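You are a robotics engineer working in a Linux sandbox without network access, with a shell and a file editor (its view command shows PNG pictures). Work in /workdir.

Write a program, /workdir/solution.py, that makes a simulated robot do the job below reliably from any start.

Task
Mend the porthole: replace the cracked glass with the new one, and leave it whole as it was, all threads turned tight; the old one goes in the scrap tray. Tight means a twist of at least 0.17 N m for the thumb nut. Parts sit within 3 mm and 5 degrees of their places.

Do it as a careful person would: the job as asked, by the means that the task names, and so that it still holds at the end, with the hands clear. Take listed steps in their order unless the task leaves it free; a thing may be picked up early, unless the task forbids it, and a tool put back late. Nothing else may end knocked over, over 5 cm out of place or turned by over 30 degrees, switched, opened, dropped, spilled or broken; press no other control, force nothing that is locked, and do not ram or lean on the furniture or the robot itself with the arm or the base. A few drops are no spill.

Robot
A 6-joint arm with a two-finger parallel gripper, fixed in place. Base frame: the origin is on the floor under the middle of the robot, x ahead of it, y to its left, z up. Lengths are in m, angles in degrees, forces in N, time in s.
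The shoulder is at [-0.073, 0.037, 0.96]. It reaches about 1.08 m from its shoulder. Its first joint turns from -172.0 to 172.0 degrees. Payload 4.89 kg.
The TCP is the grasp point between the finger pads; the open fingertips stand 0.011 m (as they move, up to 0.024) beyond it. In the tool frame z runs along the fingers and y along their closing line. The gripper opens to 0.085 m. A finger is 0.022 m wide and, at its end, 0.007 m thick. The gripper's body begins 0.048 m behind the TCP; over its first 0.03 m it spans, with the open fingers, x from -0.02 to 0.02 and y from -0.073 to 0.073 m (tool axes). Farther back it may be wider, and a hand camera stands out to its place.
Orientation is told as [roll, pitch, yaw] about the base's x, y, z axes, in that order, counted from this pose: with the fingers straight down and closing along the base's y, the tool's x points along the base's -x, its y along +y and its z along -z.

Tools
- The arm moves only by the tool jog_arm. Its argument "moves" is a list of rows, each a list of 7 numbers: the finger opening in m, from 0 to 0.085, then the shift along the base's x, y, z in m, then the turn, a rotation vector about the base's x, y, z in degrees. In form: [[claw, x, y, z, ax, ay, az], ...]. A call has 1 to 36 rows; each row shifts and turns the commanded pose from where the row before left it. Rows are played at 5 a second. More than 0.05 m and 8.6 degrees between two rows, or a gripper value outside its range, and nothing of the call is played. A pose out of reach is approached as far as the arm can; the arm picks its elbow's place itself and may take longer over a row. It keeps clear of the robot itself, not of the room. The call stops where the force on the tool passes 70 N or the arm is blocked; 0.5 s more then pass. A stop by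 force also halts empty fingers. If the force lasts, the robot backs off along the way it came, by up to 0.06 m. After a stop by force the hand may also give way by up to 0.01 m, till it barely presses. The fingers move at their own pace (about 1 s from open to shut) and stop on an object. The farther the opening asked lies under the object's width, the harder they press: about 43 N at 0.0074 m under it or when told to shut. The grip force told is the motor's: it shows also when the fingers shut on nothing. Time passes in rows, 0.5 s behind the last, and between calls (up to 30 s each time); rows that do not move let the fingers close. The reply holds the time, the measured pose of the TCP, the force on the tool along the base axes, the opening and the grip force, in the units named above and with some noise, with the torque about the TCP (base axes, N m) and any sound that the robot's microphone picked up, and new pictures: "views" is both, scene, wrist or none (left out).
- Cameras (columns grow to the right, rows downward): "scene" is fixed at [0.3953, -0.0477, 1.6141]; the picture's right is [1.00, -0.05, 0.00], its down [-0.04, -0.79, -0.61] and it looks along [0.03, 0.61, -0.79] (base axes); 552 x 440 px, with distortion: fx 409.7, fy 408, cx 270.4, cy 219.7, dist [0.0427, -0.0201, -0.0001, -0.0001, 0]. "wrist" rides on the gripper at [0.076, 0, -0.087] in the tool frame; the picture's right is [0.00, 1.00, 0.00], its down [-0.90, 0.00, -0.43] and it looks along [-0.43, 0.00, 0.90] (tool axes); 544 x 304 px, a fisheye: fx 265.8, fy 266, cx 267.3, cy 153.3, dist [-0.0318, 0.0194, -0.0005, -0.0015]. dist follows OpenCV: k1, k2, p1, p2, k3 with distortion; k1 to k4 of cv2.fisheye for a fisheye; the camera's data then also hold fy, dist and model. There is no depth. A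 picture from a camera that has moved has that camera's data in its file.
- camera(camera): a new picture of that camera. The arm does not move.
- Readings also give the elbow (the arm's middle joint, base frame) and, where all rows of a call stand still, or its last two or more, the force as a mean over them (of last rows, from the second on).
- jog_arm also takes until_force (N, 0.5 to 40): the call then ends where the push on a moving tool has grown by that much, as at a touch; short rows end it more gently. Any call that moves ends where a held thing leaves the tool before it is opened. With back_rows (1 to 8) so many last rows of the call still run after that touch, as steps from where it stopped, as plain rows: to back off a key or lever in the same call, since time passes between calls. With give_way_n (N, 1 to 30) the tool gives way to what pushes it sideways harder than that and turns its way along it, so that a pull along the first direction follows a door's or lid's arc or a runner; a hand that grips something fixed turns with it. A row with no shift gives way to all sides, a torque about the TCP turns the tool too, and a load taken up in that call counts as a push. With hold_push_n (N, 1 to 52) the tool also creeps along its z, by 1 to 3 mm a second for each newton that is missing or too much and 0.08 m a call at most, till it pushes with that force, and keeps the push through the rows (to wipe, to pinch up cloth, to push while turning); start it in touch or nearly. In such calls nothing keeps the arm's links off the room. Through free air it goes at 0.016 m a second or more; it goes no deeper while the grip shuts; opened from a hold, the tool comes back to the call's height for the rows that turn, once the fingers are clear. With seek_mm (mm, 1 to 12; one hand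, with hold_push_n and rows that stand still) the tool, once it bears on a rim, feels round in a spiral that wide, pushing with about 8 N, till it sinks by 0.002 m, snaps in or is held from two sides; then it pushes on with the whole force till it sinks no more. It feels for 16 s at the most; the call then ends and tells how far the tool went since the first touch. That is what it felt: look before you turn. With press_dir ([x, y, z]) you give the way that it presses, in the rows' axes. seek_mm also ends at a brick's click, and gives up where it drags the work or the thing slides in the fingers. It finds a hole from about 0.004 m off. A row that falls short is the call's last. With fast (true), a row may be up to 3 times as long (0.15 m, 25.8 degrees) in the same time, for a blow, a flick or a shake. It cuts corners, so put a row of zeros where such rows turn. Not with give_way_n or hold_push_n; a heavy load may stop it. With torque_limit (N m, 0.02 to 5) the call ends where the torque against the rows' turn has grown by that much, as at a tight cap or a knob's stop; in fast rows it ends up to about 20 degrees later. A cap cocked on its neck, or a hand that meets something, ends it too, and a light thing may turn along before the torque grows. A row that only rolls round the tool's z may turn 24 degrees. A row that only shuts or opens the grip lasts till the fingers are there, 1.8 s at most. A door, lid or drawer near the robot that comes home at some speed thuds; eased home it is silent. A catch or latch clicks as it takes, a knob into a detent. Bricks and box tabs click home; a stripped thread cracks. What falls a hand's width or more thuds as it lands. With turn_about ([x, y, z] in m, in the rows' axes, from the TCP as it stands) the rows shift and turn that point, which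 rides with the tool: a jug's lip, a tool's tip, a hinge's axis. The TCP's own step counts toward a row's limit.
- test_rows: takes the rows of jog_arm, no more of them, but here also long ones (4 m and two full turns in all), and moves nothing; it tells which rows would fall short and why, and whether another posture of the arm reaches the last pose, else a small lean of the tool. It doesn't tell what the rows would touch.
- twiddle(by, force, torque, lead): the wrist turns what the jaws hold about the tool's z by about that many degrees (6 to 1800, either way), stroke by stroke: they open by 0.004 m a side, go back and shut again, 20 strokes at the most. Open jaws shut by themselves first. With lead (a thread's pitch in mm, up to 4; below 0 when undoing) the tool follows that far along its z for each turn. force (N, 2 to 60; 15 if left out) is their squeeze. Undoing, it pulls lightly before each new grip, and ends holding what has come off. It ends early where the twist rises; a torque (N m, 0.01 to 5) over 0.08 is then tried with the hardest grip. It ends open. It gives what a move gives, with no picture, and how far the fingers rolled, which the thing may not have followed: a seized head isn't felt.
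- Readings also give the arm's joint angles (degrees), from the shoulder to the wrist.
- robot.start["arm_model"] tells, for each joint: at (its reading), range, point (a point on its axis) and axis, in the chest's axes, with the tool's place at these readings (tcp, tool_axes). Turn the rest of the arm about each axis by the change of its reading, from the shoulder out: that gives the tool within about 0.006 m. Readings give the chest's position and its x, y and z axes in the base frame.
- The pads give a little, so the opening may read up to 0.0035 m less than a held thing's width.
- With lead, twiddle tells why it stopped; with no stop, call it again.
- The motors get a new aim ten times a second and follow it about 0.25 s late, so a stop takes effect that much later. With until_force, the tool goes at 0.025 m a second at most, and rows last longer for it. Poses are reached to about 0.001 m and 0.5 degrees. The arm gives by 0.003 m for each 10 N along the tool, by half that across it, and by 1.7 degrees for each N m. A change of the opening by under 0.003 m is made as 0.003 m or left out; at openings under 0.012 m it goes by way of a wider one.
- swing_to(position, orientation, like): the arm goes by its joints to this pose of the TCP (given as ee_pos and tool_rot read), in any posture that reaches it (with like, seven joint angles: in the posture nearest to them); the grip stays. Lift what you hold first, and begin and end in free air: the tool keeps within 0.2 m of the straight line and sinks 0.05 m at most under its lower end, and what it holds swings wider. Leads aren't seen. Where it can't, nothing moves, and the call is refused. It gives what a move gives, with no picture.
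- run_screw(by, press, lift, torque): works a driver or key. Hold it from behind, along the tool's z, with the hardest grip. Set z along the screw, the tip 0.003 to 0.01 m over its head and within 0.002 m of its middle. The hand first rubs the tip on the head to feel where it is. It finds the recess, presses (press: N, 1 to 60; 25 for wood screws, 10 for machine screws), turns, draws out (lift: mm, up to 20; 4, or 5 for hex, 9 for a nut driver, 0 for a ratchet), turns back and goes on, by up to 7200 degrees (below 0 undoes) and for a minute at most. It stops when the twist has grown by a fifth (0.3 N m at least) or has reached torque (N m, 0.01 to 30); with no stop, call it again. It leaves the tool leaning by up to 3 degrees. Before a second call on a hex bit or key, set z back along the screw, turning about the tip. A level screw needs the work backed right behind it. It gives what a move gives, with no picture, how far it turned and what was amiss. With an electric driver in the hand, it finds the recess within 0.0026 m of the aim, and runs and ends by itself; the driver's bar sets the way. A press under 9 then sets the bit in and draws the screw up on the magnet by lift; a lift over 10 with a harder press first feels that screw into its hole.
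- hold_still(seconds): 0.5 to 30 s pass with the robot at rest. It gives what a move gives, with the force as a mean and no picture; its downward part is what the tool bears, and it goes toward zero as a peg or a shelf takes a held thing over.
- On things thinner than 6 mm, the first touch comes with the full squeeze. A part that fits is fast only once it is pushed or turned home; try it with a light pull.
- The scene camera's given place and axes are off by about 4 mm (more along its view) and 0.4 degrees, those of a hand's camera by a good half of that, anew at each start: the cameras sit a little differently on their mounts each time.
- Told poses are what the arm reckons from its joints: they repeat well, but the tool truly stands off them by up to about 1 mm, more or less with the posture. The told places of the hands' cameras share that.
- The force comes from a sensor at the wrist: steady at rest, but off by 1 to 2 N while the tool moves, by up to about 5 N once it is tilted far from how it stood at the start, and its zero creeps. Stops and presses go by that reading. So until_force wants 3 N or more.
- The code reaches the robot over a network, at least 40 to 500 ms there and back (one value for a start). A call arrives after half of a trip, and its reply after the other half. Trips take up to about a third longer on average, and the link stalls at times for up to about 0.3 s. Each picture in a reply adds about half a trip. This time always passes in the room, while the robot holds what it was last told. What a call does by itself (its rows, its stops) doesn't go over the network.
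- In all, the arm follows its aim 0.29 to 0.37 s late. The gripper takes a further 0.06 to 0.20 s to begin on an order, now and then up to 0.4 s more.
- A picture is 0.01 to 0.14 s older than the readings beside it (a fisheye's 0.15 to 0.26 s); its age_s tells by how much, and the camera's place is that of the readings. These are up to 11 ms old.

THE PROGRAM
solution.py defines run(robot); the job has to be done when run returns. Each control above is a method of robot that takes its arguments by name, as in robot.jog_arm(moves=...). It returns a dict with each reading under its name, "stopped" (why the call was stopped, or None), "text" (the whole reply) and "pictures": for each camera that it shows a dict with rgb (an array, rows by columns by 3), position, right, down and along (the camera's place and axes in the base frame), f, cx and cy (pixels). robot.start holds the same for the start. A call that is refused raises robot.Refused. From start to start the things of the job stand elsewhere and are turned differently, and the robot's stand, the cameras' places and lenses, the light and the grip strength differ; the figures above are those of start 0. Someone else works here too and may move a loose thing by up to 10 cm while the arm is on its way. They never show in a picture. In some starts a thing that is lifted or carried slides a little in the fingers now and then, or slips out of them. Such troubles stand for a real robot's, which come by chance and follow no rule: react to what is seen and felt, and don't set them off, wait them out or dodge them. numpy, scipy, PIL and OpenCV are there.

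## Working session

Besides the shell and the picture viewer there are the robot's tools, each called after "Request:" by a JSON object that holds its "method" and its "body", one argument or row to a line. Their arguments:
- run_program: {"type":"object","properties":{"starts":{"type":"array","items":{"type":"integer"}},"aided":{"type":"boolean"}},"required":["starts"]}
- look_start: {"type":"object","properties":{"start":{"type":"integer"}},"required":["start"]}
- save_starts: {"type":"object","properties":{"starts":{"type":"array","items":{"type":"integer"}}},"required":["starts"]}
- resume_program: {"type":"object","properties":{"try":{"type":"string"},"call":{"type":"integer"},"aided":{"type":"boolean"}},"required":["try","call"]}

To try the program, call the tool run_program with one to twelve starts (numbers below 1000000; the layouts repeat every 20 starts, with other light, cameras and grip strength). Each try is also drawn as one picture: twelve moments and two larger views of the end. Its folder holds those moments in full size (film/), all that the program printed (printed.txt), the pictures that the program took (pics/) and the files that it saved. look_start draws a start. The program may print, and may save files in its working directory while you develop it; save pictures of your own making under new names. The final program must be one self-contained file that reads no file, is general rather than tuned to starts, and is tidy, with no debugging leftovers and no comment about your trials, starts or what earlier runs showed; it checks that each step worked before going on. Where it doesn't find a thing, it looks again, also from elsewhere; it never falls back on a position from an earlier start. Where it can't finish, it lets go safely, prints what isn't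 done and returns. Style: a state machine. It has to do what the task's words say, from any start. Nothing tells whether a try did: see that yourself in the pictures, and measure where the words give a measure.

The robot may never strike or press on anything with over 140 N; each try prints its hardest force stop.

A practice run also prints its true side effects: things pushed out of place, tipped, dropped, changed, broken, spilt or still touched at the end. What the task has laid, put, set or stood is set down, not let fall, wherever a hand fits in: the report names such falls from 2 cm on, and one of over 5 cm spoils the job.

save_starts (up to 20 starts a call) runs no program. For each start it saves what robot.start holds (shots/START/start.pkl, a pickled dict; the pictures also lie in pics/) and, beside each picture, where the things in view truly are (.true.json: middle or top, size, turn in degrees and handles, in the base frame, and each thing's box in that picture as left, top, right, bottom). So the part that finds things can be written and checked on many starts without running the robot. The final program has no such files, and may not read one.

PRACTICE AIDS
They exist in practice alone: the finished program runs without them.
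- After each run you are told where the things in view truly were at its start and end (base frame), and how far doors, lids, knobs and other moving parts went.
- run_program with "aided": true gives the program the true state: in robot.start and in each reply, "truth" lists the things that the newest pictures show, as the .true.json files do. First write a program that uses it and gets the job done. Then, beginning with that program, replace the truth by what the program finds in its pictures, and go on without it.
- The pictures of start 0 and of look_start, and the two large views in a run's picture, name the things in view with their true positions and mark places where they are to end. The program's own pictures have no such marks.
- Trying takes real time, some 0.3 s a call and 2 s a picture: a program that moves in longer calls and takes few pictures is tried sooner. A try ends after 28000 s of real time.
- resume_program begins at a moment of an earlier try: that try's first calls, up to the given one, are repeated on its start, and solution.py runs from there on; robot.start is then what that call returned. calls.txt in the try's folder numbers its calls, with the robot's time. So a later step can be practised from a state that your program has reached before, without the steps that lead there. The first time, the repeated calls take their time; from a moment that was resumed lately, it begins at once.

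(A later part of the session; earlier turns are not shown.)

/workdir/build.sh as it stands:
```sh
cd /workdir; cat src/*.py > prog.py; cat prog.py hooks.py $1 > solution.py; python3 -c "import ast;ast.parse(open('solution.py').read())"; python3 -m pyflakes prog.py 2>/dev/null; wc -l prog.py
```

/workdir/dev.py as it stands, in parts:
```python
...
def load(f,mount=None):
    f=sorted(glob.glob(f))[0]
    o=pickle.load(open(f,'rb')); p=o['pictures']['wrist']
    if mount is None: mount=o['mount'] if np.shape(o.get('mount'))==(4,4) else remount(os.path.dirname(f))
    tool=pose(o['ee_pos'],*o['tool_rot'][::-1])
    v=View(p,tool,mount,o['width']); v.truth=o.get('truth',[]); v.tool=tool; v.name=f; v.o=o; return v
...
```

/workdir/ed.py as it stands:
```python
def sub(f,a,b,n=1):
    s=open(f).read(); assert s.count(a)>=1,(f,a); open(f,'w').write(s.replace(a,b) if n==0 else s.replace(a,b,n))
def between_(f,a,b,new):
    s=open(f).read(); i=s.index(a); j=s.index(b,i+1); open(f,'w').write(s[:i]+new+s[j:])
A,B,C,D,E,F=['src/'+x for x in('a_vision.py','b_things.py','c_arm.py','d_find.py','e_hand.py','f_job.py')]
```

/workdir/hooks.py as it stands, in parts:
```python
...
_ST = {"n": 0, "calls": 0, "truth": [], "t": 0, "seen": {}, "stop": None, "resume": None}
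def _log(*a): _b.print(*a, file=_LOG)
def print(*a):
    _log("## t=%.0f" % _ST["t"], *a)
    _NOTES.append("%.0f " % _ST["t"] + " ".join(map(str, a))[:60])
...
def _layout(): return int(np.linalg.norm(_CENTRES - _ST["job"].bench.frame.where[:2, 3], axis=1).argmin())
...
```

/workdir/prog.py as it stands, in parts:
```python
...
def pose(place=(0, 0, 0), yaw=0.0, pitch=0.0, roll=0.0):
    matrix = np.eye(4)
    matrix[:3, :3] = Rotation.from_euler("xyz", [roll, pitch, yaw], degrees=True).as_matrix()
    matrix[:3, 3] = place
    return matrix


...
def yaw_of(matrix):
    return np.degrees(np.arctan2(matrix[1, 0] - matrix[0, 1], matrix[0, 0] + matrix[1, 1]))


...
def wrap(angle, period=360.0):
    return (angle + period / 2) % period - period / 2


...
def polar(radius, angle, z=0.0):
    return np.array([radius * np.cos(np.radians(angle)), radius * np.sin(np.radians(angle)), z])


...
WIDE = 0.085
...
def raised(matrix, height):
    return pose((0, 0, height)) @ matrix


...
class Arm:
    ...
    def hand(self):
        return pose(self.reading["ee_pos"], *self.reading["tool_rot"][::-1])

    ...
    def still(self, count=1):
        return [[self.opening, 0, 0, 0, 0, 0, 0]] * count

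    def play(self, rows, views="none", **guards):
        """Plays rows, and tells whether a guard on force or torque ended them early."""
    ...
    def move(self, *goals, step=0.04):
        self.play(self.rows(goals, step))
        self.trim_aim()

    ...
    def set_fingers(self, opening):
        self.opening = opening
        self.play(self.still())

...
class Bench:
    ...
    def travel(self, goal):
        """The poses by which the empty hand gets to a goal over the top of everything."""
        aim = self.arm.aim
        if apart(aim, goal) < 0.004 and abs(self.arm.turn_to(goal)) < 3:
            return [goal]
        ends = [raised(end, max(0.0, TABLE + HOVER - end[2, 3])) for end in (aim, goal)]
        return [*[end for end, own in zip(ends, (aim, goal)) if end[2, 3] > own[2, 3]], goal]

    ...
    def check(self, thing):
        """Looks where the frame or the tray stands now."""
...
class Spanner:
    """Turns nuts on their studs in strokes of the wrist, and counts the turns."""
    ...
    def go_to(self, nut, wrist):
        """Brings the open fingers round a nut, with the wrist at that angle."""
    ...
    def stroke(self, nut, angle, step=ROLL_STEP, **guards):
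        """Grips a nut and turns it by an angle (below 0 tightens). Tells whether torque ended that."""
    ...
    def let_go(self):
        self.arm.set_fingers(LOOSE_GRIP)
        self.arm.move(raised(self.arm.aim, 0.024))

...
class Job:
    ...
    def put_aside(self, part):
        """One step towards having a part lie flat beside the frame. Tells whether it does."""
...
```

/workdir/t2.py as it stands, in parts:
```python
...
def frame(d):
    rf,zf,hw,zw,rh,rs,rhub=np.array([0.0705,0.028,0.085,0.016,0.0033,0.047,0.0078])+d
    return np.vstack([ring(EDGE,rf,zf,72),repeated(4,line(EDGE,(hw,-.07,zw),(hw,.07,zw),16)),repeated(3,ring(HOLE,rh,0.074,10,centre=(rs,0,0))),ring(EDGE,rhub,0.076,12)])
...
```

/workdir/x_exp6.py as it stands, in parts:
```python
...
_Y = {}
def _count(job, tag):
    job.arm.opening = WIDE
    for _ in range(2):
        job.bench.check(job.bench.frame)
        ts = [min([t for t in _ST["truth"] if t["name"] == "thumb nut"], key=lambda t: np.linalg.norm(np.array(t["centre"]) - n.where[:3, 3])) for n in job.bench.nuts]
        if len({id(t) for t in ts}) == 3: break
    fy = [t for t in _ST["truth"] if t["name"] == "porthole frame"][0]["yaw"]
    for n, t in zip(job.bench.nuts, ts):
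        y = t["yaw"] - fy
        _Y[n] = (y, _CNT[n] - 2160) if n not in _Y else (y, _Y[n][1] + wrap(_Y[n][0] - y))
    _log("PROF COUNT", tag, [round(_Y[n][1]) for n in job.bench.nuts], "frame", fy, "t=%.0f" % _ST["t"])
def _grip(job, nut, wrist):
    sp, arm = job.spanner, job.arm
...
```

```bash
cd /workdir && cat > x_exp8.py <<'EOF'

_CNT = {}
def _stroke(self, nut, angle, *a, f=Spanner.stroke, **k):
    w = self.arm.wrist; r = f(self, nut, angle, *a, **k); _CNT[nut] = _CNT.get(nut, 0) + self.arm.wrist - w; return r
Spanner.stroke = _stroke
def _cat(self, nut, f=Spanner.catches): _CNT[nut] = 0; return f(self, nut)
Spanner.catches = _cat
def _prof(job, nut, total, step, limit=0.4, go=True):
    sp, arm = job.spanner, job.arm
    if go: sp.go_to(nut, -120 if total < 0 else 120)
    out = []; c = _CNT.get(nut, 0)
    for _ in range(int(round(abs(total / step)))):
        sp.stroke(nut, np.sign(total) * step); tz = arm.reading["wrist_torque"][2] - sp.idle; out.append("%d" % round(100 * tz))
        if abs(tz) > limit: break
    _log("PROF", nut.name[:-4], "%.0f..%.0f:" % (c - 2160, _CNT[nut] - 2160), " ".join(out)); return abs(tz) > limit
def _count(job, tag):
    job.arm.opening = WIDE
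    for _ in range(2):
        job.bench.check(job.bench.frame)
        ts = [min([t for t in _ST["truth"] if t["name"] == "thumb nut"], key=lambda t: np.linalg.norm(np.array(t["centre"]) - n.where[:3, 3])) for n in job.bench.nuts]
        if len({id(t) for t in ts}) == 3: break
    fy = [t for t in _ST["truth"] if t["name"] == "porthole frame"][0]["yaw"]
    _log("PROF COUNT", tag, [round(_CNT[n] - 2160) for n in job.bench.nuts], "true", [(round(wrap(fy - t["yaw"] - 126)), round(1000 * t["centre"][2])) for t in ts], [(t["yaw"] - fy, t["tilt"]) for t in _ST["truth"] if t["name"] == "porthole guard"], "t=%.0f" % _ST["t"])
def _edge(job, move, read, level, most=14):
    arm = job.arm; zero = _ST["zero"]; out = []
    for _ in range(most):
        arm.play([[arm.opening, *move]]); r = arm.reading
        v = read(np.r_[r["ft_force"], r["wrist_torque"]] - zero); out.append(round(float(v), 2))
        if v > level: break
    return out
def _shift(job, mode):
    arm, b = job.arm, job.bench; g = b.guard; fy = yaw_of(b.frame.where)
    arm.opening = g.opening; hand = g.where @ pose(g.grip)
    arm.move(*b.travel(raised(hand, 0.028))); arm.move(hand, step=0.01); arm.play(arm.still(2))
    _ST["zero"] = np.r_[arm.reading["ft_force"], arm.reading["wrist_torque"]]
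    arm.set_fingers(g.squeeze)
    def lin(angle):
        d = polar(1, fy + angle); out = _edge(job, [*np.round(0.0003 * d, 4), 0, 0, 0], lambda w: -w[:3] @ d, 2.5)
        return arm.aim[:3, 3].copy(), (arm.hand[:3, 3] - hand[:3, 3]) @ d, out
    def rot(s):
        out = _edge(job, [0, 0, 0, 0, 0, 0.4 * s], lambda w: -s * w[5], 0.09)
        return yaw_of(arm.aim), wrap(yaw_of(arm.hand) - yaw_of(hand)), out
    def centre(angle):
        a, c = lin(angle), lin(angle + 180)
        mid = (a[0] + c[0]) / 2 + polar((c[2][-1] - a[2][-1]) / 2 * 0.00015, fy + angle)
        arm.play([[arm.opening, *np.round(mid - arm.aim[:3, 3], 4), 0, 0, 0]])
        _log("PROF PLAY", angle, "%.1f %.1f" % (1000 * a[1], -1000 * c[1]), a[2], c[2])
    def centre_yaw():
        a, c = rot(1), rot(-1); arm.play([[arm.opening, 0, 0, 0, 0, 0, float(wrap(a[0] - c[0]) / 2)]])
        _log("PROF PLAY yaw %.1f %.1f" % (a[1], c[1]), a[2], c[2])
    if mode in ("centre", "left", "right"):
        centre(0); centre(90); centre_yaw()
        if mode == "centre": centre(0)
        else: _log("PROF ROT", rot(1 if mode == "left" else -1)[1:])
    else: _log("PROF PUSH", lin(mode)[1:])
    arm.set_fingers(g.opening); arm.move(raised(arm.aim, 0.028))
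def _to(job, nut, count):
    sp = job.spanner; d = _CNT[nut] - 2160 - count
    if abs(d) > 3: sp.stroke(nut, float(np.clip(d, -300, 300)))
def _trial(job, mode, order):
    _log("PROF TRIAL", mode)
    if mode != "asis": _shift(job, mode)
    for i in order:
        nut = job.bench.nuts[i]
        _prof(job, nut, -(30 - (_CNT[nut] - 2160)), 8, limit=0.19); _to(job, nut, -170); job.spanner.let_go()
    _count(job, str(mode))
_MODE = {0: "new", 1: "new", 2: "old", 6: "new", 9: "old", 11: "new", 12: "new", 13: "old", 10: "new", 7: "old", 15: "new", 19: "new"}
def _m(): return _MODE.get(_ST.setdefault("lay", _layout()), "new")
def _after(name, fn):
    f = getattr(Job, name)
    def g(self):
        r = f(self)
        if r is None or r.__name__ != name: r = fn(self) or r
        return r
    g.__name__ = name; setattr(Job, name, g)
def _old(j):
    b = j.bench
    if _m() == "old":
        while not j.put_aside(b.old_glass): pass
        b.new_glass, b.old_glass = b.old_glass, b.new_glass
        return j.fit_new_glass
_after("remove_bezel", _old)
def _ft(self, f=Job.find_tray): _m(); return f(self)
_ft.__name__ = "find_tray"; Job.find_tray = _ft
SHORT = 170 / 360
def tighten_nuts(job):
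    _log("PROF MODE", _m()); _count(job, "start")
    plan = _ST.setdefault("plan", [("centre", (0, 1, 2)), (0, (0, 1, 2)), (180, (0, 1, 2)), ("left", (1, 2)), ("right", (2, 1))])
    while plan: _trial(job, *plan.pop(0))
    _shift(job, "centre"); nuts = job.bench.nuts[::-1]
    for nut in nuts: _prof(job, nut, -(-30 - (_CNT[nut] - 2160)), 10, limit=0.19); job.spanner.let_go()
    for total in (-15,) * 6:
        for nut in nuts: _prof(job, nut, total, 5, limit=9); job.spanner.let_go()
        _count(job, "round")
    for nut in nuts:
        _prof(job, nut, 45, 5, limit=9); job.spanner.let_go()
Job.tighten_nuts = tighten_nuts
TIME_LIMIT = 1300
EOF
bash build.sh x_exp8.py; grep -h "PROF COUNT\|PROF NUTS" runs/023_start351/log.txt | head -3; python3 - <<'EOF'
import pickle,glob
for d in ['023_start351','023_start347','023_start359','021_start300','021_start301','021_start309','021_start311']:
    o=pickle.load(open(sorted(glob.glob('/workdir/runs/%s/002.pkl'%d))[0],'rb'))
    print(d,[(t['name'][-5:],t['yaw']) for t in o['truth'] if t['name'] in('porthole frame','thumb nut','porthole guard')])
EOF
```

```text
1735 prog.py
PROF NUTS lone ['145 z807', '-', '-'] [('gasket', [0.533, 0.475, 0.783], 0), ('bezel', [0.545, 0.475, 0.792], 0), ('guard', [0.545, 0.476, 0.806], 0)]
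PROF NUTS lone ['-120 z809', '151 z807', '-'] [('gasket', [0.533, 0.475, 0.784], 0), ('bezel', [0.545, 0.475, 0.792], 0), ('guard', [0.544, 0.475, 0.807], 0)]
PROF NUTS lone ['-119 z809', '-114 z809', '13 z807'] [('gasket', [0.533, 0.474, 0.783], 0), ('bezel', [0.545, 0.474, 0.792], 0), ('guard', [0.545, 0.474, 0.806], 0)]
023_start351 [('frame', -91.0), ('guard', -91.0), ('b nut', -91.0), ('b nut', -91.0), ('b nut', -91.0)]
023_start347 [('frame', -89.0), ('guard', -89.0), ('b nut', -89.0), ('b nut', -89.0), ('b nut', -89.0)]
023_start359 [('frame', -82.0), ('guard', -82.0), ('b nut', -82.0), ('b nut', -82.0), ('b nut', -82.0)]
021_start300 [('frame', -97.0), ('guard', -97.0), ('b nut', -97.0), ('b nut', -97.0), ('b nut', -97.0)]
021_start301 [('frame', -84.0), ('guard', -84.0), ('b nut', -84.0), ('b nut', -84.0), ('b nut', -84.0)]
021_start309 [('frame', -100.0), ('guard', -100.0), ('b nut', -100.0), ('b nut', -100.0), ('b nut', -100.0)]
021_start311 [('frame', -91.0), ('guard', -91.0), ('b nut', -91.0), ('b nut', -91.0), ('b nut', -91.0)]
```

```bash
cd /workdir && python3 - <<'EOF'
from ed import *
sub('x_exp8.py','''    _log("PROF COUNT", tag, [round(_CNT[n] - 2160) for n in job.bench.nuts], "true", [(round(wrap(fy - t["yaw"] - 126)), round(1000 * t["centre"][2])) for t in ts],''','''    for n, t in zip(job.bench.nuts, ts):
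        y = t["yaw"] - fy; c = _CNT[n] - 2160
        if n in _Y: c += wrap(_Y[n][0] - y - (c - _Y[n][1]))
        _Y[n] = (y, c); _CNT[n] = c + 2160
    _log("PROF COUNT", tag, [round(_CNT[n] - 2160) for n in job.bench.nuts], [round(1000 * t["centre"][2]) for t in ts],''')
sub('x_exp8.py','_CNT = {}\n','_CNT = {}; _Y = {}\n')
EOF
bash build.sh x_exp8.py
```

```text
1735 prog.py
```

Request:
{"method": "run_program", "body": {
  "starts": [360,361,362,366,369,371,372,373,370,367,375,379],
  "aided": true
}}

```text
start 360: the program ran to its end; ended at 2034 s after 1239 calls; force stops 0; side effects: none; picture: runs/024_start360/film.png
truly, at the start (base frame, m): porthole frame middle [0.502, 0.466, 0.774], turned -97.0 degrees; glass middle [0.572, 0.324, 0.758], turned -171.0 degrees; porthole gasket middle [0.502, 0.466, 0.783], turned -97.0 degrees; porthole bezel middle [0.514, 0.464, 0.792], turned -97.0 degrees; porthole guard middle [0.514, 0.464, 0.806], turned -97.0 degrees; thumb nut middle [0.549, 0.46, 0.807], turned -97.0 degrees; thumb nut middle [0.484, 0.509, 0.807], turned -97.0 degrees; thumb nut middle [0.474, 0.428, 0.807], turned -97.0 degrees; cracked glass middle [0.502, 0.466, 0.776], turned -97.0 degrees; scrap top [0.535, 0.66, 0.744], turned -78.0 degrees
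truly, at the end (base frame, m): porthole frame middle [0.501, 0.466, 0.774], turned -98.0 degrees; glass middle [0.502, 0.466, 0.776], turned -179.0 degrees; porthole gasket middle [0.502, 0.466, 0.783], turned -98.0 degrees; porthole bezel middle [0.514, 0.465, 0.792], turned -97.0 degrees; porthole guard middle [0.513, 0.465, 0.806], turned -97.0 degrees; thumb nut middle [0.548, 0.46, 0.808], turned 176.0 degrees; thumb nut middle [0.483, 0.509, 0.807], turned 160.0 degrees; thumb nut middle [0.473, 0.429, 0.807], turned 134.0 degrees; cracked glass middle [0.536, 0.661, 0.752], turned -79.0 degrees; scrap top [0.535, 0.66, 0.744], turned -78.0 degrees; scrap tray middle [0.535, 0.66, 0.756], turned -78.0 degrees; porthole parts board middle [0.618, 0.229, 0.745], turned -93.0 degrees; leaflet middle [0.91, 0.479, 0.873], turned -89.0 degrees; duster middle [0.648, 0.819, 0.76], its own corners [[0.53, 0.824, 0.741], [0.651, 0.878, 0.741], [0.76, 0.739, 0.765], [0.728, 0.833, 0.758]], 21% lying open; white plug middle [0.546, 0.085, 0.746], turned -90.0 degrees; white lead middle [0.648, 0.07, 0.743]
cpu 42 1 notes; 2030 Done: the porthole has its new glass and is tight; the old g

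start 361: the program ran to its end; ended at 2177 s after 1221 calls; force stops 0; side effects: none; picture: runs/024_start361/film.png
truly, at the start (base frame, m): porthole frame middle [0.531, 0.366, 0.774], turned -84.0 degrees; glass middle [0.69, 0.198, 0.758], turned -148.0 degrees; porthole gasket middle [0.531, 0.366, 0.783], turned -84.0 degrees; porthole bezel middle [0.543, 0.367, 0.792], turned -84.0 degrees; porthole guard middle [0.543, 0.367, 0.806], turned -84.0 degrees; thumb nut middle [0.578, 0.371, 0.807], turned -84.0 degrees; thumb nut middle [0.504, 0.405, 0.807], turned -84.0 degrees; thumb nut middle [0.512, 0.324, 0.807], turned -84.0 degrees; cracked glass middle [0.531, 0.366, 0.776], turned -84.0 degrees; scrap top [0.621, 0.577, 0.744], turned -106.0 degrees; scrap tray middle [0.621, 0.577, 0.756], turned -106.0 degrees
truly, at the end (base frame, m): porthole frame middle [0.531, 0.366, 0.774], turned -84.0 degrees; glass middle [0.531, 0.366, 0.776], turned -143.0 degrees; porthole gasket middle [0.531, 0.367, 0.783], turned -84.0 degrees; porthole bezel middle [0.543, 0.367, 0.792], turned -84.0 degrees; porthole guard middle [0.542, 0.367, 0.806], turned -84.0 degrees; thumb nut middle [0.577, 0.37, 0.807], turned 113.0 degrees; thumb nut middle [0.503, 0.404, 0.808], turned -140.0 degrees; thumb nut middle [0.511, 0.323, 0.807], turned 161.0 degrees; cracked glass middle [0.62, 0.579, 0.752], turned -17.0 degrees; scrap top [0.621, 0.577, 0.744], turned -106.0 degrees; scrap tray middle [0.621, 0.577, 0.756], turned -106.0 degrees; porthole parts board middle [0.691, 0.132, 0.745], turned -92.0 degrees; leaflet middle [0.948, 0.351, 0.873], turned -89.0 degrees; duster middle [0.698, 0.719, 0.76], its own corners [[0.58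, 0.724, 0.741], [0.701, 0.778, 0.741], [0.81, 0.639, 0.765], [0.778, 0.733, 0.758]], 21% lying open; white plug middle [0.596, -0.015, 0.746], turned -90.0 degrees
cpu 43 2 notes; 2173 Done: the porthole has its new glass and is tight; the old g

start 362: the program ran to its end; ended at 1909 s after 1159 calls; force stops 0; side effects: none; picture: runs/024_start362/film.png
truly, at the start (base frame, m): porthole frame middle [0.573, 0.47, 0.774], turned -78.0 degrees; glass middle [0.557, 0.308, 0.755], turned -69.0 degrees; porthole gasket middle [0.573, 0.47, 0.783], turned -78.0 degrees; porthole bezel middle [0.585, 0.473, 0.792], turned -78.0 degrees; porthole guard middle [0.585, 0.473, 0.806], turned -78.0 degrees; thumb nut middle [0.619, 0.48, 0.807], turned -78.0 degrees; thumb nut middle [0.542, 0.505, 0.807], turned -78.0 degrees; thumb nut middle [0.559, 0.426, 0.807], turned -78.0 degrees; cracked glass middle [0.573, 0.47, 0.776], turned -78.0 degrees; scrap top [0.672, 0.661, 0.744], turned -96.0 degrees
truly, at the end (base frame, m): porthole frame middle [0.572, 0.471, 0.774], turned -78.0 degrees; glass middle [0.557, 0.308, 0.755], turned -69.0 degrees; porthole gasket middle [0.572, 0.47, 0.783], turned -79.0 degrees; porthole bezel middle [0.584, 0.473, 0.792], turned -78.0 degrees; porthole guard middle [0.584, 0.473, 0.806], turned -78.0 degrees; thumb nut middle [0.618, 0.48, 0.808], turned 150.0 degrees; thumb nut middle [0.541, 0.506, 0.807], turned 178.0 degrees; thumb nut middle [0.558, 0.426, 0.807], turned 147.0 degrees; cracked glass middle [0.573, 0.47, 0.776], turned -83.0 degrees; scrap top [0.672, 0.661, 0.744], turned -96.0 degrees; scrap tray middle [0.672, 0.661, 0.756], turned -96.0 degrees; porthole parts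 board middle [0.675, 0.23, 0.745], turned -90.0 degrees; leaflet middle [0.949, 0.459, 0.873], turned -94.0 degrees; duster middle [0.698, 0.819, 0.76], its own corners [[0.58, 0.824, 0.741], [0.701, 0.878, 0.741], [0.81, 0.739, 0.765], [0.778, 0.833, 0.758]], 21% lying open; white plug middle [0.596, 0.085, 0.746], turned -90.0 degrees
cpu 41 1 notes; 1906 Done: the porthole has its new glass and is tight; the old g

start 366: the program ran to its end; ended at 2319 s after 1265 calls; force stops 0; side effects: none; picture: runs/024_start366/film.png
truly, at the start (base frame, m): porthole frame middle [0.567, 0.465, 0.774], turned -85.0 degrees; glass middle [0.671, 0.29, 0.758], turned 87.0 degrees; porthole gasket middle [0.567, 0.465, 0.783], turned -85.0 degrees; porthole bezel middle [0.579, 0.466, 0.792], turned -85.0 degrees; porthole guard middle [0.579, 0.466, 0.806], turned -85.0 degrees; thumb nut middle [0.614, 0.469, 0.807], turned -85.0 degrees; thumb nut middle [0.54, 0.503, 0.807], turned -85.0 degrees; thumb nut middle [0.547, 0.422, 0.807], turned -85.0 degrees; cracked glass middle [0.567, 0.465, 0.776], turned -85.0 degrees; scrap top [0.625, 0.659, 0.744], turned -93.0 degrees
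truly, at the end (base frame, m): porthole frame middle [0.566, 0.465, 0.774], turned -85.0 degrees; glass middle [0.566, 0.465, 0.776], turned 92.0 degrees; porthole gasket middle [0.567, 0.465, 0.783], turned -84.0 degrees; porthole bezel middle [0.578, 0.466, 0.792], turned -84.0 degrees; porthole guard middle [0.578, 0.466, 0.806], turned -84.0 degrees; thumb nut middle [0.613, 0.469, 0.808], turned 179.0 degrees; thumb nut middle [0.539, 0.503, 0.807], turned 165.0 degrees; thumb nut middle [0.547, 0.422, 0.807], turned 150.0 degrees; cracked glass middle [0.626, 0.66, 0.752], turned -94.0 degrees; scrap top [0.625, 0.659, 0.744], turned -93.0 degrees; scrap tray middle [0.625, 0.659, 0.756], turned -93.0 degrees; leaflet middle [0.891, 0.399, 0.873], turned -91.0 degrees; porthole parts board middle [0.631, 0.224, 0.745], turned -90.0 degrees; duster middle [0.648, 0.819, 0.76], its own corners [[0.53, 0.824, 0.741], [0.651, 0.878, 0.741], [0.76, 0.739, 0.765], [0.728, 0.833, 0.758]], 21% lying open; white plug middle [0.546, 0.085, 0.746], turned -90.0 degrees; white lead middle [0.648, 0.07, 0.743]
cpu 67 5 notes; 2315 Done: the porthole has its new glass and is tight; the old g

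start 369: the program ran to its end; ended at 2055 s after 1176 calls; force stops 0; side effects: none; picture: runs/024_start369/film.png
truly, at the start (base frame, m): porthole frame middle [0.623, 0.471, 0.774], turned -100.0 degrees; glass middle [0.626, 0.318, 0.758], turned 102.0 degrees; porthole gasket middle [0.623, 0.471, 0.783], turned -100.0 degrees; porthole bezel middle [0.634, 0.468, 0.792], turned -100.0 degrees; porthole guard middle [0.634, 0.468, 0.806], turned -100.0 degrees; thumb nut middle [0.669, 0.462, 0.807], turned -100.0 degrees; thumb nut middle [0.607, 0.515, 0.807], turned -100.0 degrees; thumb nut middle [0.592, 0.435, 0.807], turned -100.0 degrees; cracked glass middle [0.623, 0.471, 0.776], turned -100.0 degrees; scrap top [0.591, 0.675, 0.744], turned -83.0 degrees
truly, at the end (base frame, m): porthole frame middle [0.622, 0.471, 0.774], turned -100.0 degrees; glass middle [0.626, 0.318, 0.758], turned 102.0 degrees; porthole gasket middle [0.622, 0.47, 0.783], turned -100.0 degrees; porthole bezel middle [0.634, 0.468, 0.792], turned -101.0 degrees; porthole guard middle [0.633, 0.468, 0.806], turned -100.0 degrees; thumb nut middle [0.668, 0.462, 0.808], turned 170.0 degrees; thumb nut middle [0.606, 0.515, 0.807], turned 177.0 degrees; thumb nut middle [0.592, 0.435, 0.808], turned 120.0 degrees; cracked glass middle [0.623, 0.47, 0.776], turned -111.0 degrees; scrap top [0.591, 0.675, 0.744], turned -83.0 degrees; leaflet middle [0.918, 0.49, 0.873], turned -89.0 degrees; scrap tray middle [0.591, 0.675, 0.756], turned -83.0 degrees; porthole parts board middle [0.665, 0.236, 0.745], turned -90.0 degrees; duster middle [0.698, 0.819, 0.76], its own corners [[0.58, 0.824, 0.741], [0.701, 0.878, 0.741], [0.81, 0.739,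 0.765], [0.778, 0.833, 0.758]], 21% lying open; white plug middle [0.596, 0.085, 0.746], turned -90.0 degrees; white lead middle [0.698, 0.07, 0.743]
cpu 41 1 notes; 2051 Done: the porthole has its new glass and is tight; the old g

start 371: the program ran to its end; ended at 2007 s after 1223 calls; force stops 0; side effects: none; picture: runs/024_start371/film.png
truly, at the start (base frame, m): porthole frame middle [0.533, 0.475, 0.774], turned -91.0 degrees; glass middle [0.576, 0.344, 0.757], turned 107.0 degrees; porthole gasket middle [0.533, 0.475, 0.783], turned -91.0 degrees; porthole bezel middle [0.545, 0.475, 0.792], turned -91.0 degrees; porthole guard middle [0.545, 0.475, 0.806], turned -91.0 degrees; thumb nut middle [0.58, 0.475, 0.807], turned -91.0 degrees; thumb nut middle [0.51, 0.517, 0.807], turned -91.0 degrees; thumb nut middle [0.509, 0.435, 0.807], turned -91.0 degrees; cracked glass middle [0.533, 0.475, 0.776], turned -91.0 degrees; scrap top [0.534, 0.684, 0.744], turned -101.0 degrees; porthole parts board middle [0.625, 0.23, 0.745], turned -90.0 degrees; white plug middle [0.546, 0.085, 0.746], turned -90.0 degrees; white plug middle [0.546, 0.055, 0.746], turned -90.0 degrees; red plug middle [0.548, 0.025, 0.746], turned -90.0 degrees
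truly, at the end (base frame, m): porthole frame middle [0.532, 0.476, 0.774], turned -91.0 degrees; glass middle [0.533, 0.476, 0.776], turned 60.0 degrees; porthole gasket middle [0.533, 0.476, 0.783], turned -91.0 degrees; porthole bezel middle [0.544, 0.475, 0.792], turned -91.0 degrees; porthole guard middle [0.544, 0.476, 0.806], turned -91.0 degrees; thumb nut middle [0.579, 0.476, 0.807], turned 136.0 degrees; thumb nut middle [0.509, 0.517, 0.808], turned -100.0 degrees; thumb nut middle [0.509, 0.436, 0.807], turned 150.0 degrees; cracked glass middle [0.534, 0.685, 0.752], turned -12.0 degrees; scrap top [0.534, 0.684, 0.744], turned -101.0 degrees; scrap tray middle [0.534, 0.684, 0.756], turned -101.0 degrees; porthole parts board middle [0.625, 0.23, 0.745], turned -90.0 degrees; leaflet middle [0.906, 0.466, 0.873], turned -89.0 degrees; duster middle [0.648, 0.819, 0.76], its own corners [[0.53, 0.824, 0.741], [0.651, 0.878, 0.741], [0.76, 0.739, 0.765], [0.728, 0.833, 0.758]], 21% lying open; white plug middle [0.546, 0.085, 0.746], turned -90.0 degrees
cpu 43 2 notes; 2003 Done: the porthole has its new glass and is tight; the old g

start 372: the program ran to its end; ended at 1408 s after 413 calls; force stops 0; side effects: none; picture: runs/024_start372/film.png
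truly, at the start (base frame, m): porthole frame middle [0.641, 0.427, 0.774], turned -85.0 degrees; glass middle [0.651, 0.276, 0.758], turned -47.0 degrees; porthole gasket middle [0.641, 0.427, 0.783], turned -85.0 degrees; porthole bezel middle [0.653, 0.428, 0.792], turned -85.0 degrees; porthole guard middle [0.653, 0.428, 0.806], turned -85.0 degrees; thumb nut middle [0.688, 0.431, 0.807], turned -85.0 degrees; thumb nut middle [0.615, 0.466, 0.807], turned -85.0 degrees; thumb nut middle [0.621, 0.385, 0.807], turned -85.0 degrees; cracked glass middle [0.641, 0.427, 0.776], turned -85.0 degrees; scrap top [0.619, 0.616, 0.744], turned -97.0 degrees; porthole parts board middle [0.643, 0.196, 0.745], turned -94.0 degrees; white plug middle [0.546, 0.035, 0.746], turned -90.0 degrees
truly, at the end (base frame, m): porthole frame middle [0.641, 0.427, 0.774], turned -85.0 degrees; glass middle [0.642, 0.427, 0.776], turned -42.0 degrees; porthole gasket middle [0.642, 0.428, 0.783], turned -85.0 degrees; porthole bezel middle [0.654, 0.429, 0.792], turned -85.0 degrees; porthole guard middle [0.653, 0.429, 0.806], turned -85.0 degrees; thumb nut middle [0.464, 0.346, 0.753], turned 44.0 degrees; thumb nut middle [0.521, 0.428, 0.747], turned -48.0 degrees; thumb nut middle [0.522, 0.38, 0.747], turned -64.0 degrees; cracked glass middle [0.619, 0.617, 0.752], turned -97.0 degrees; scrap top [0.619, 0.616, 0.744], turned -97.0 degrees; scrap tray middle [0.619, 0.616, 0.756], turned -97.0 degrees; porthole parts board middle [0.643, 0.196, 0.745], turned -94.0 degrees; leaflet middle [0.916, 0.396, 0.873], turned -88.0 degrees; duster middle [0.648, 0.769, 0.76], its own corners [[0.53, 0.774, 0.741], [0.651, 0.828, 0.741], [0.76, 0.69, 0.766], [0.728, 0.782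, 0.757]], 21% lying open; white plug middle [0.546, 0.035, 0.746], turned -90.0 degrees; white lead middle [0.648, 0.02, 0.743]
cpu 181 8 notes; 1404 Not done: fit nuts, tighten nuts, test nuts

start 373: the program ran to its end; ended at 1948 s after 1174 calls; force stops 0; side effects: none; picture: runs/024_start373/film.png
truly, at the start (base frame, m): porthole frame middle [0.465, 0.461, 0.774], turned -98.0 degrees; glass middle [0.578, 0.311, 0.758], turned 36.0 degrees; porthole gasket middle [0.465, 0.461, 0.783], turned -98.0 degrees; porthole bezel middle [0.477, 0.46, 0.792], turned -98.0 degrees; porthole guard middle [0.477, 0.46, 0.806], turned -98.0 degrees; thumb nut middle [0.511, 0.455, 0.807], turned -98.0 degrees; thumb nut middle [0.447, 0.505, 0.807], turned -98.0 degrees; thumb nut middle [0.436, 0.424, 0.807], turned -98.0 degrees; cracked glass middle [0.465, 0.461, 0.776], turned -98.0 degrees; scrap top [0.623, 0.669, 0.744], turned -108.0 degrees; white lead middle [0.648, 0.07, 0.743]; red lead middle [0.648, 0.01, 0.743]; white plug middle [0.546, 0.055, 0.746], turned -90.0 degrees; red plug middle [0.548, 0.025, 0.746], turned -90.0 degrees; white plug middle [0.546, 0.085, 0.746], turned -90.0 degrees; red plug middle [0.548, -0.005, 0.746], turned -90.0 degrees
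truly, at the end (base frame, m): porthole frame middle [0.464, 0.461, 0.774], turned -98.0 degrees; glass middle [0.578, 0.311, 0.758], turned 36.0 degrees; porthole gasket middle [0.464, 0.461, 0.783], turned -97.0 degrees; porthole bezel middle [0.475, 0.459, 0.792], turned -97.0 degrees; porthole guard middle [0.475, 0.46, 0.806], turned -97.0 degrees; thumb nut middle [0.51, 0.455, 0.808], turned -178.0 degrees; thumb nut middle [0.446, 0.505, 0.807], turned 160.0 degrees; thumb nut middle [0.435, 0.424, 0.807], turned -176.0 degrees; cracked glass middle [0.464, 0.461, 0.776], turned -87.0 degrees; scrap top [0.623, 0.669, 0.744], turned -108.0 degrees; scrap tray middle [0.623, 0.669, 0.756], turned -108.0 degrees; porthole parts board middle [0.625, 0.23, 0.745], turned -90.0 degrees; leaflet middle [0.883, 0.489, 0.873], turned -82.0 degrees; white plug middle [0.546, 0.085, 0.746], turned -90.0 degrees; duster middle [0.648, 0.819, 0.76], its own corners [[0.53, 0.824, 0.741], [0.651, 0.878, 0.741], [0.76, 0.739, 0.765], [0.728, 0.833, 0.758]], 21% lying open; white plug middle [0.546, 0.055, 0.746], turned -90.0 degrees
cpu 41 1 notes; 1944 Done: the porthole has its new glass and is tight; the old g

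start 370: the program ran to its end; ended at 1307 s after 506 calls; force stops 0; side effects: none; picture: runs/024_start370/film.png
truly, at the start (base frame, m): porthole frame middle [0.708, 0.461, 0.774], turned -97.0 degrees; glass middle [0.543, 0.343, 0.757], turned 120.0 degrees; porthole gasket middle [0.708, 0.461, 0.783], turned -97.0 degrees; porthole bezel middle [0.719, 0.459, 0.792], turned -97.0 degrees; porthole guard middle [0.719, 0.459, 0.806], turned -97.0 degrees; thumb nut middle [0.754, 0.455, 0.807], turned -97.0 degrees; thumb nut middle [0.689, 0.504, 0.807], turned -97.0 degrees; thumb nut middle [0.68, 0.423, 0.807], turned -97.0 degrees; cracked glass middle [0.707, 0.461, 0.776], turned -97.0 degrees; scrap top [0.573, 0.67, 0.744], turned -103.0 degrees; white plug middle [0.546, 0.085, 0.746], turned -90.0 degrees; white plug middle [0.546, 0.055, 0.746], turned -90.0 degrees; porthole parts board middle [0.625, 0.23, 0.745], turned -90.0 degrees; red plug middle [0.548, 0.025, 0.746], turned -90.0 degrees; red plug middle [0.548, -0.005, 0.746], turned -90.0 degrees; white lead middle [0.648, 0.07, 0.743]
truly, at the end (base frame, m): porthole frame middle [0.708, 0.461, 0.774], turned -97.0 degrees; glass middle [0.708, 0.461, 0.776], turned 114.0 degrees; porthole gasket middle [0.523, 0.429, 0.744], turned -96.0 degrees; porthole bezel middle [0.495, 0.42, 0.752], turned -91.0 degrees; porthole guard middle [0.56, 0.531, 0.75], turned -97.0 degrees; thumb nut middle [0.779, 0.334, 0.747], turned -57.0 degrees; thumb nut middle [0.652, 0.59, 0.747], turned -57.0 degrees; thumb nut middle [0.587, 0.454, 0.747], turned -56.0 degrees; cracked glass middle [0.572, 0.671, 0.752], turned -14.0 degrees; scrap top [0.573,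 0.67, 0.744], turned -103.0 degrees; porthole parts board middle [0.625, 0.23, 0.745], turned -90.0 degrees; scrap tray middle [0.573, 0.67, 0.756], turned -103.0 degrees; white plug middle [0.546, 0.085, 0.746], turned -90.0 degrees; white plug middle [0.546, 0.055, 0.746], turned -90.0 degrees; white lead middle [0.648, 0.07, 0.743]; red plug middle [0.548, 0.025, 0.746], turned -90.0 degrees
cpu 68 4 notes; 1303 Not done: fit bezel, fit guard, fit nuts, tighten nuts, test

start 367: the program ran to its end; ended at 2344 s after 1181 calls; force stops 0; side effects: none; picture: runs/024_start367/film.png
truly, at the start (base frame, m): porthole frame middle [0.481, 0.461, 0.774], turned -89.0 degrees; glass middle [0.613, 0.342, 0.758], turned 90.0 degrees; porthole gasket middle [0.481, 0.461, 0.783], turned -89.0 degrees; porthole bezel middle [0.493, 0.461, 0.792], turned -89.0 degrees; porthole guard middle [0.493, 0.461, 0.806], turned -89.0 degrees; thumb nut middle [0.528, 0.462, 0.807], turned -89.0 degrees; thumb nut middle [0.457, 0.501, 0.807], turned -89.0 degrees; thumb nut middle [0.458, 0.42, 0.807], turned -89.0 degrees; cracked glass middle [0.481, 0.461, 0.776], turned -89.0 degrees; scrap top [0.551, 0.642, 0.744], turned -89.0 degrees
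truly, at the end (base frame, m): porthole frame middle [0.48, 0.461, 0.774], turned -89.0 degrees; glass middle [0.613, 0.342, 0.758], turned 90.0 degrees; porthole gasket middle [0.48, 0.461, 0.783], turned -89.0 degrees; porthole bezel middle [0.492, 0.461, 0.792], turned -89.0 degrees; porthole guard middle [0.492, 0.461, 0.806], turned -88.0 degrees; thumb nut middle [0.527, 0.462, 0.808], turned -179.0 degrees; thumb nut middle [0.456, 0.501, 0.807], turned -172.0 degrees; thumb nut middle [0.457, 0.42, 0.807], turned -176.0 degrees; cracked glass middle [0.48, 0.461, 0.776], turned -88.0 degrees; scrap top [0.551, 0.642, 0.744], turned -89.0 degrees; scrap tray middle [0.551, 0.642, 0.756], turned -89.0 degrees; porthole parts board middle [0.625, 0.23, 0.745], turned -90.0 degrees; leaflet middle [0.892, 0.538, 0.873], turned -87.0 degrees; duster middle [0.648, 0.819, 0.76], its own corners [[0.53, 0.824, 0.741], [0.651, 0.878, 0.741], [0.76, 0.739, 0.765], [0.728, 0.833, 0.758]], 21% lying open; white plug middle [0.546, 0.085, 0.746], turned -90.0 degrees
cpu 41 1 notes; 2339 Done: the porthole has its new glass and is tight; the old g

start 375: the program ran to its end; ended at 2376 s after 1228 calls; force stops 0; side effects: none; picture: runs/024_start375/film.png
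truly, at the start (base frame, m): porthole frame middle [0.637, 0.472, 0.774], turned -95.0 degrees; glass middle [0.673, 0.3, 0.758], turned -155.0 degrees; porthole gasket middle [0.637, 0.472, 0.783], turned -95.0 degrees; porthole bezel middle [0.649, 0.471, 0.792], turned -95.0 degrees; porthole guard middle [0.649, 0.471, 0.806], turned -95.0 degrees; thumb nut middle [0.684, 0.468, 0.807], turned -95.0 degrees; thumb nut middle [0.617, 0.515, 0.807], turned -95.0 degrees; thumb nut middle [0.61, 0.434, 0.807], turned -95.0 degrees; cracked glass middle [0.637, 0.472, 0.776], turned -95.0 degrees; scrap top [0.592, 0.66, 0.744], turned -109.0 degrees; scrap tray middle [0.592, 0.66, 0.756], turned -109.0 degrees; porthole parts board middle [0.654, 0.241, 0.745], turned -89.0 degrees
truly, at the end (base frame, m): porthole frame middle [0.637, 0.473, 0.774], turned -95.0 degrees; glass middle [0.637, 0.473, 0.776], turned -104.0 degrees; porthole gasket middle [0.637, 0.473, 0.783], turned -95.0 degrees; porthole bezel middle [0.649, 0.472, 0.792], turned -95.0 degrees; porthole guard middle [0.649, 0.472, 0.806], turned -95.0 degrees; thumb nut middle [0.683, 0.469, 0.808], turned 132.0 degrees; thumb nut middle [0.617, 0.515, 0.807], turned 154.0 degrees; thumb nut middle [0.61, 0.434, 0.807], turned 138.0 degrees; cracked glass middle [0.593, 0.661, 0.752], turned -19.0 degrees; scrap top [0.592, 0.66, 0.744], turned -109.0 degrees; leaflet middle [0.904, 0.422, 0.873], turned -87.0 degrees; scrap tray middle [0.592, 0.66, 0.756], turned -109.0 degrees; porthole parts board middle [0.654, 0.241, 0.745], turned -89.0 degrees; duster middle [0.648, 0.819, 0.76], its own corners [[0.53, 0.824, 0.741], [0.651, 0.878, 0.741], [0.76, 0.739, 0.765], [0.728, 0.833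, 0.758]], 21% lying open; white lead middle [0.648, 0.07, 0.743]
cpu 54 3 notes; 2370 Done: the porthole has its new glass and is tight; the old g

start 379: the program ran to its end; ended at 2076 s after 1141 calls; force stops 0; side effects: none; picture: runs/024_start379/film.png
truly, at the start (base frame, m): porthole frame middle [0.511, 0.456, 0.774], turned -82.0 degrees; glass middle [0.507, 0.294, 0.756], turned -133.0 degrees; porthole gasket middle [0.511, 0.456, 0.783], turned -82.0 degrees; porthole bezel middle [0.523, 0.458, 0.792], turned -82.0 degrees; porthole guard middle [0.523, 0.458, 0.806], turned -82.0 degrees; thumb nut middle [0.558, 0.463, 0.807], turned -82.0 degrees; thumb nut middle [0.482, 0.493, 0.807], turned -82.0 degrees; thumb nut middle [0.494, 0.413, 0.807], turned -82.0 degrees; cracked glass middle [0.511, 0.456, 0.776], turned -82.0 degrees; scrap top [0.596, 0.674, 0.744], turned -99.0 degrees
truly, at the end (base frame, m): porthole frame middle [0.51, 0.456, 0.774], turned -82.0 degrees; glass middle [0.509, 0.457, 0.776], turned -143.0 degrees; porthole gasket middle [0.509, 0.456, 0.783], turned -84.0 degrees; porthole bezel middle [0.522, 0.458, 0.792], turned -82.0 degrees; porthole guard middle [0.522, 0.458, 0.806], turned -81.0 degrees; thumb nut middle [0.557, 0.463, 0.807], turned 139.0 degrees; thumb nut middle [0.481, 0.493, 0.808], turned -141.0 degrees; thumb nut middle [0.492, 0.413, 0.807], turned 107.0 degrees; cracked glass middle [0.596, 0.674, 0.752], turned -10.0 degrees; scrap top [0.596, 0.674, 0.744], turned -99.0 degrees; scrap tray middle [0.596, 0.674, 0.756], turned -99.0 degrees; porthole parts board middle [0.625, 0.23, 0.745], turned -90.0 degrees; leaflet middle [0.887, 0.326, 0.873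], turned -96.0 degrees; duster middle [0.648, 0.819, 0.76], its own corners [[0.53, 0.824, 0.741], [0.651, 0.878, 0.741], [0.76, 0.739, 0.765], [0.728, 0.833, 0.758]], 21% lying open; white plug middle [0.546, 0.085, 0.746], turned -90.0 degrees
cpu 41 1 notes; 2072 Done: the porthole has its new glass and is tight; the old g
```

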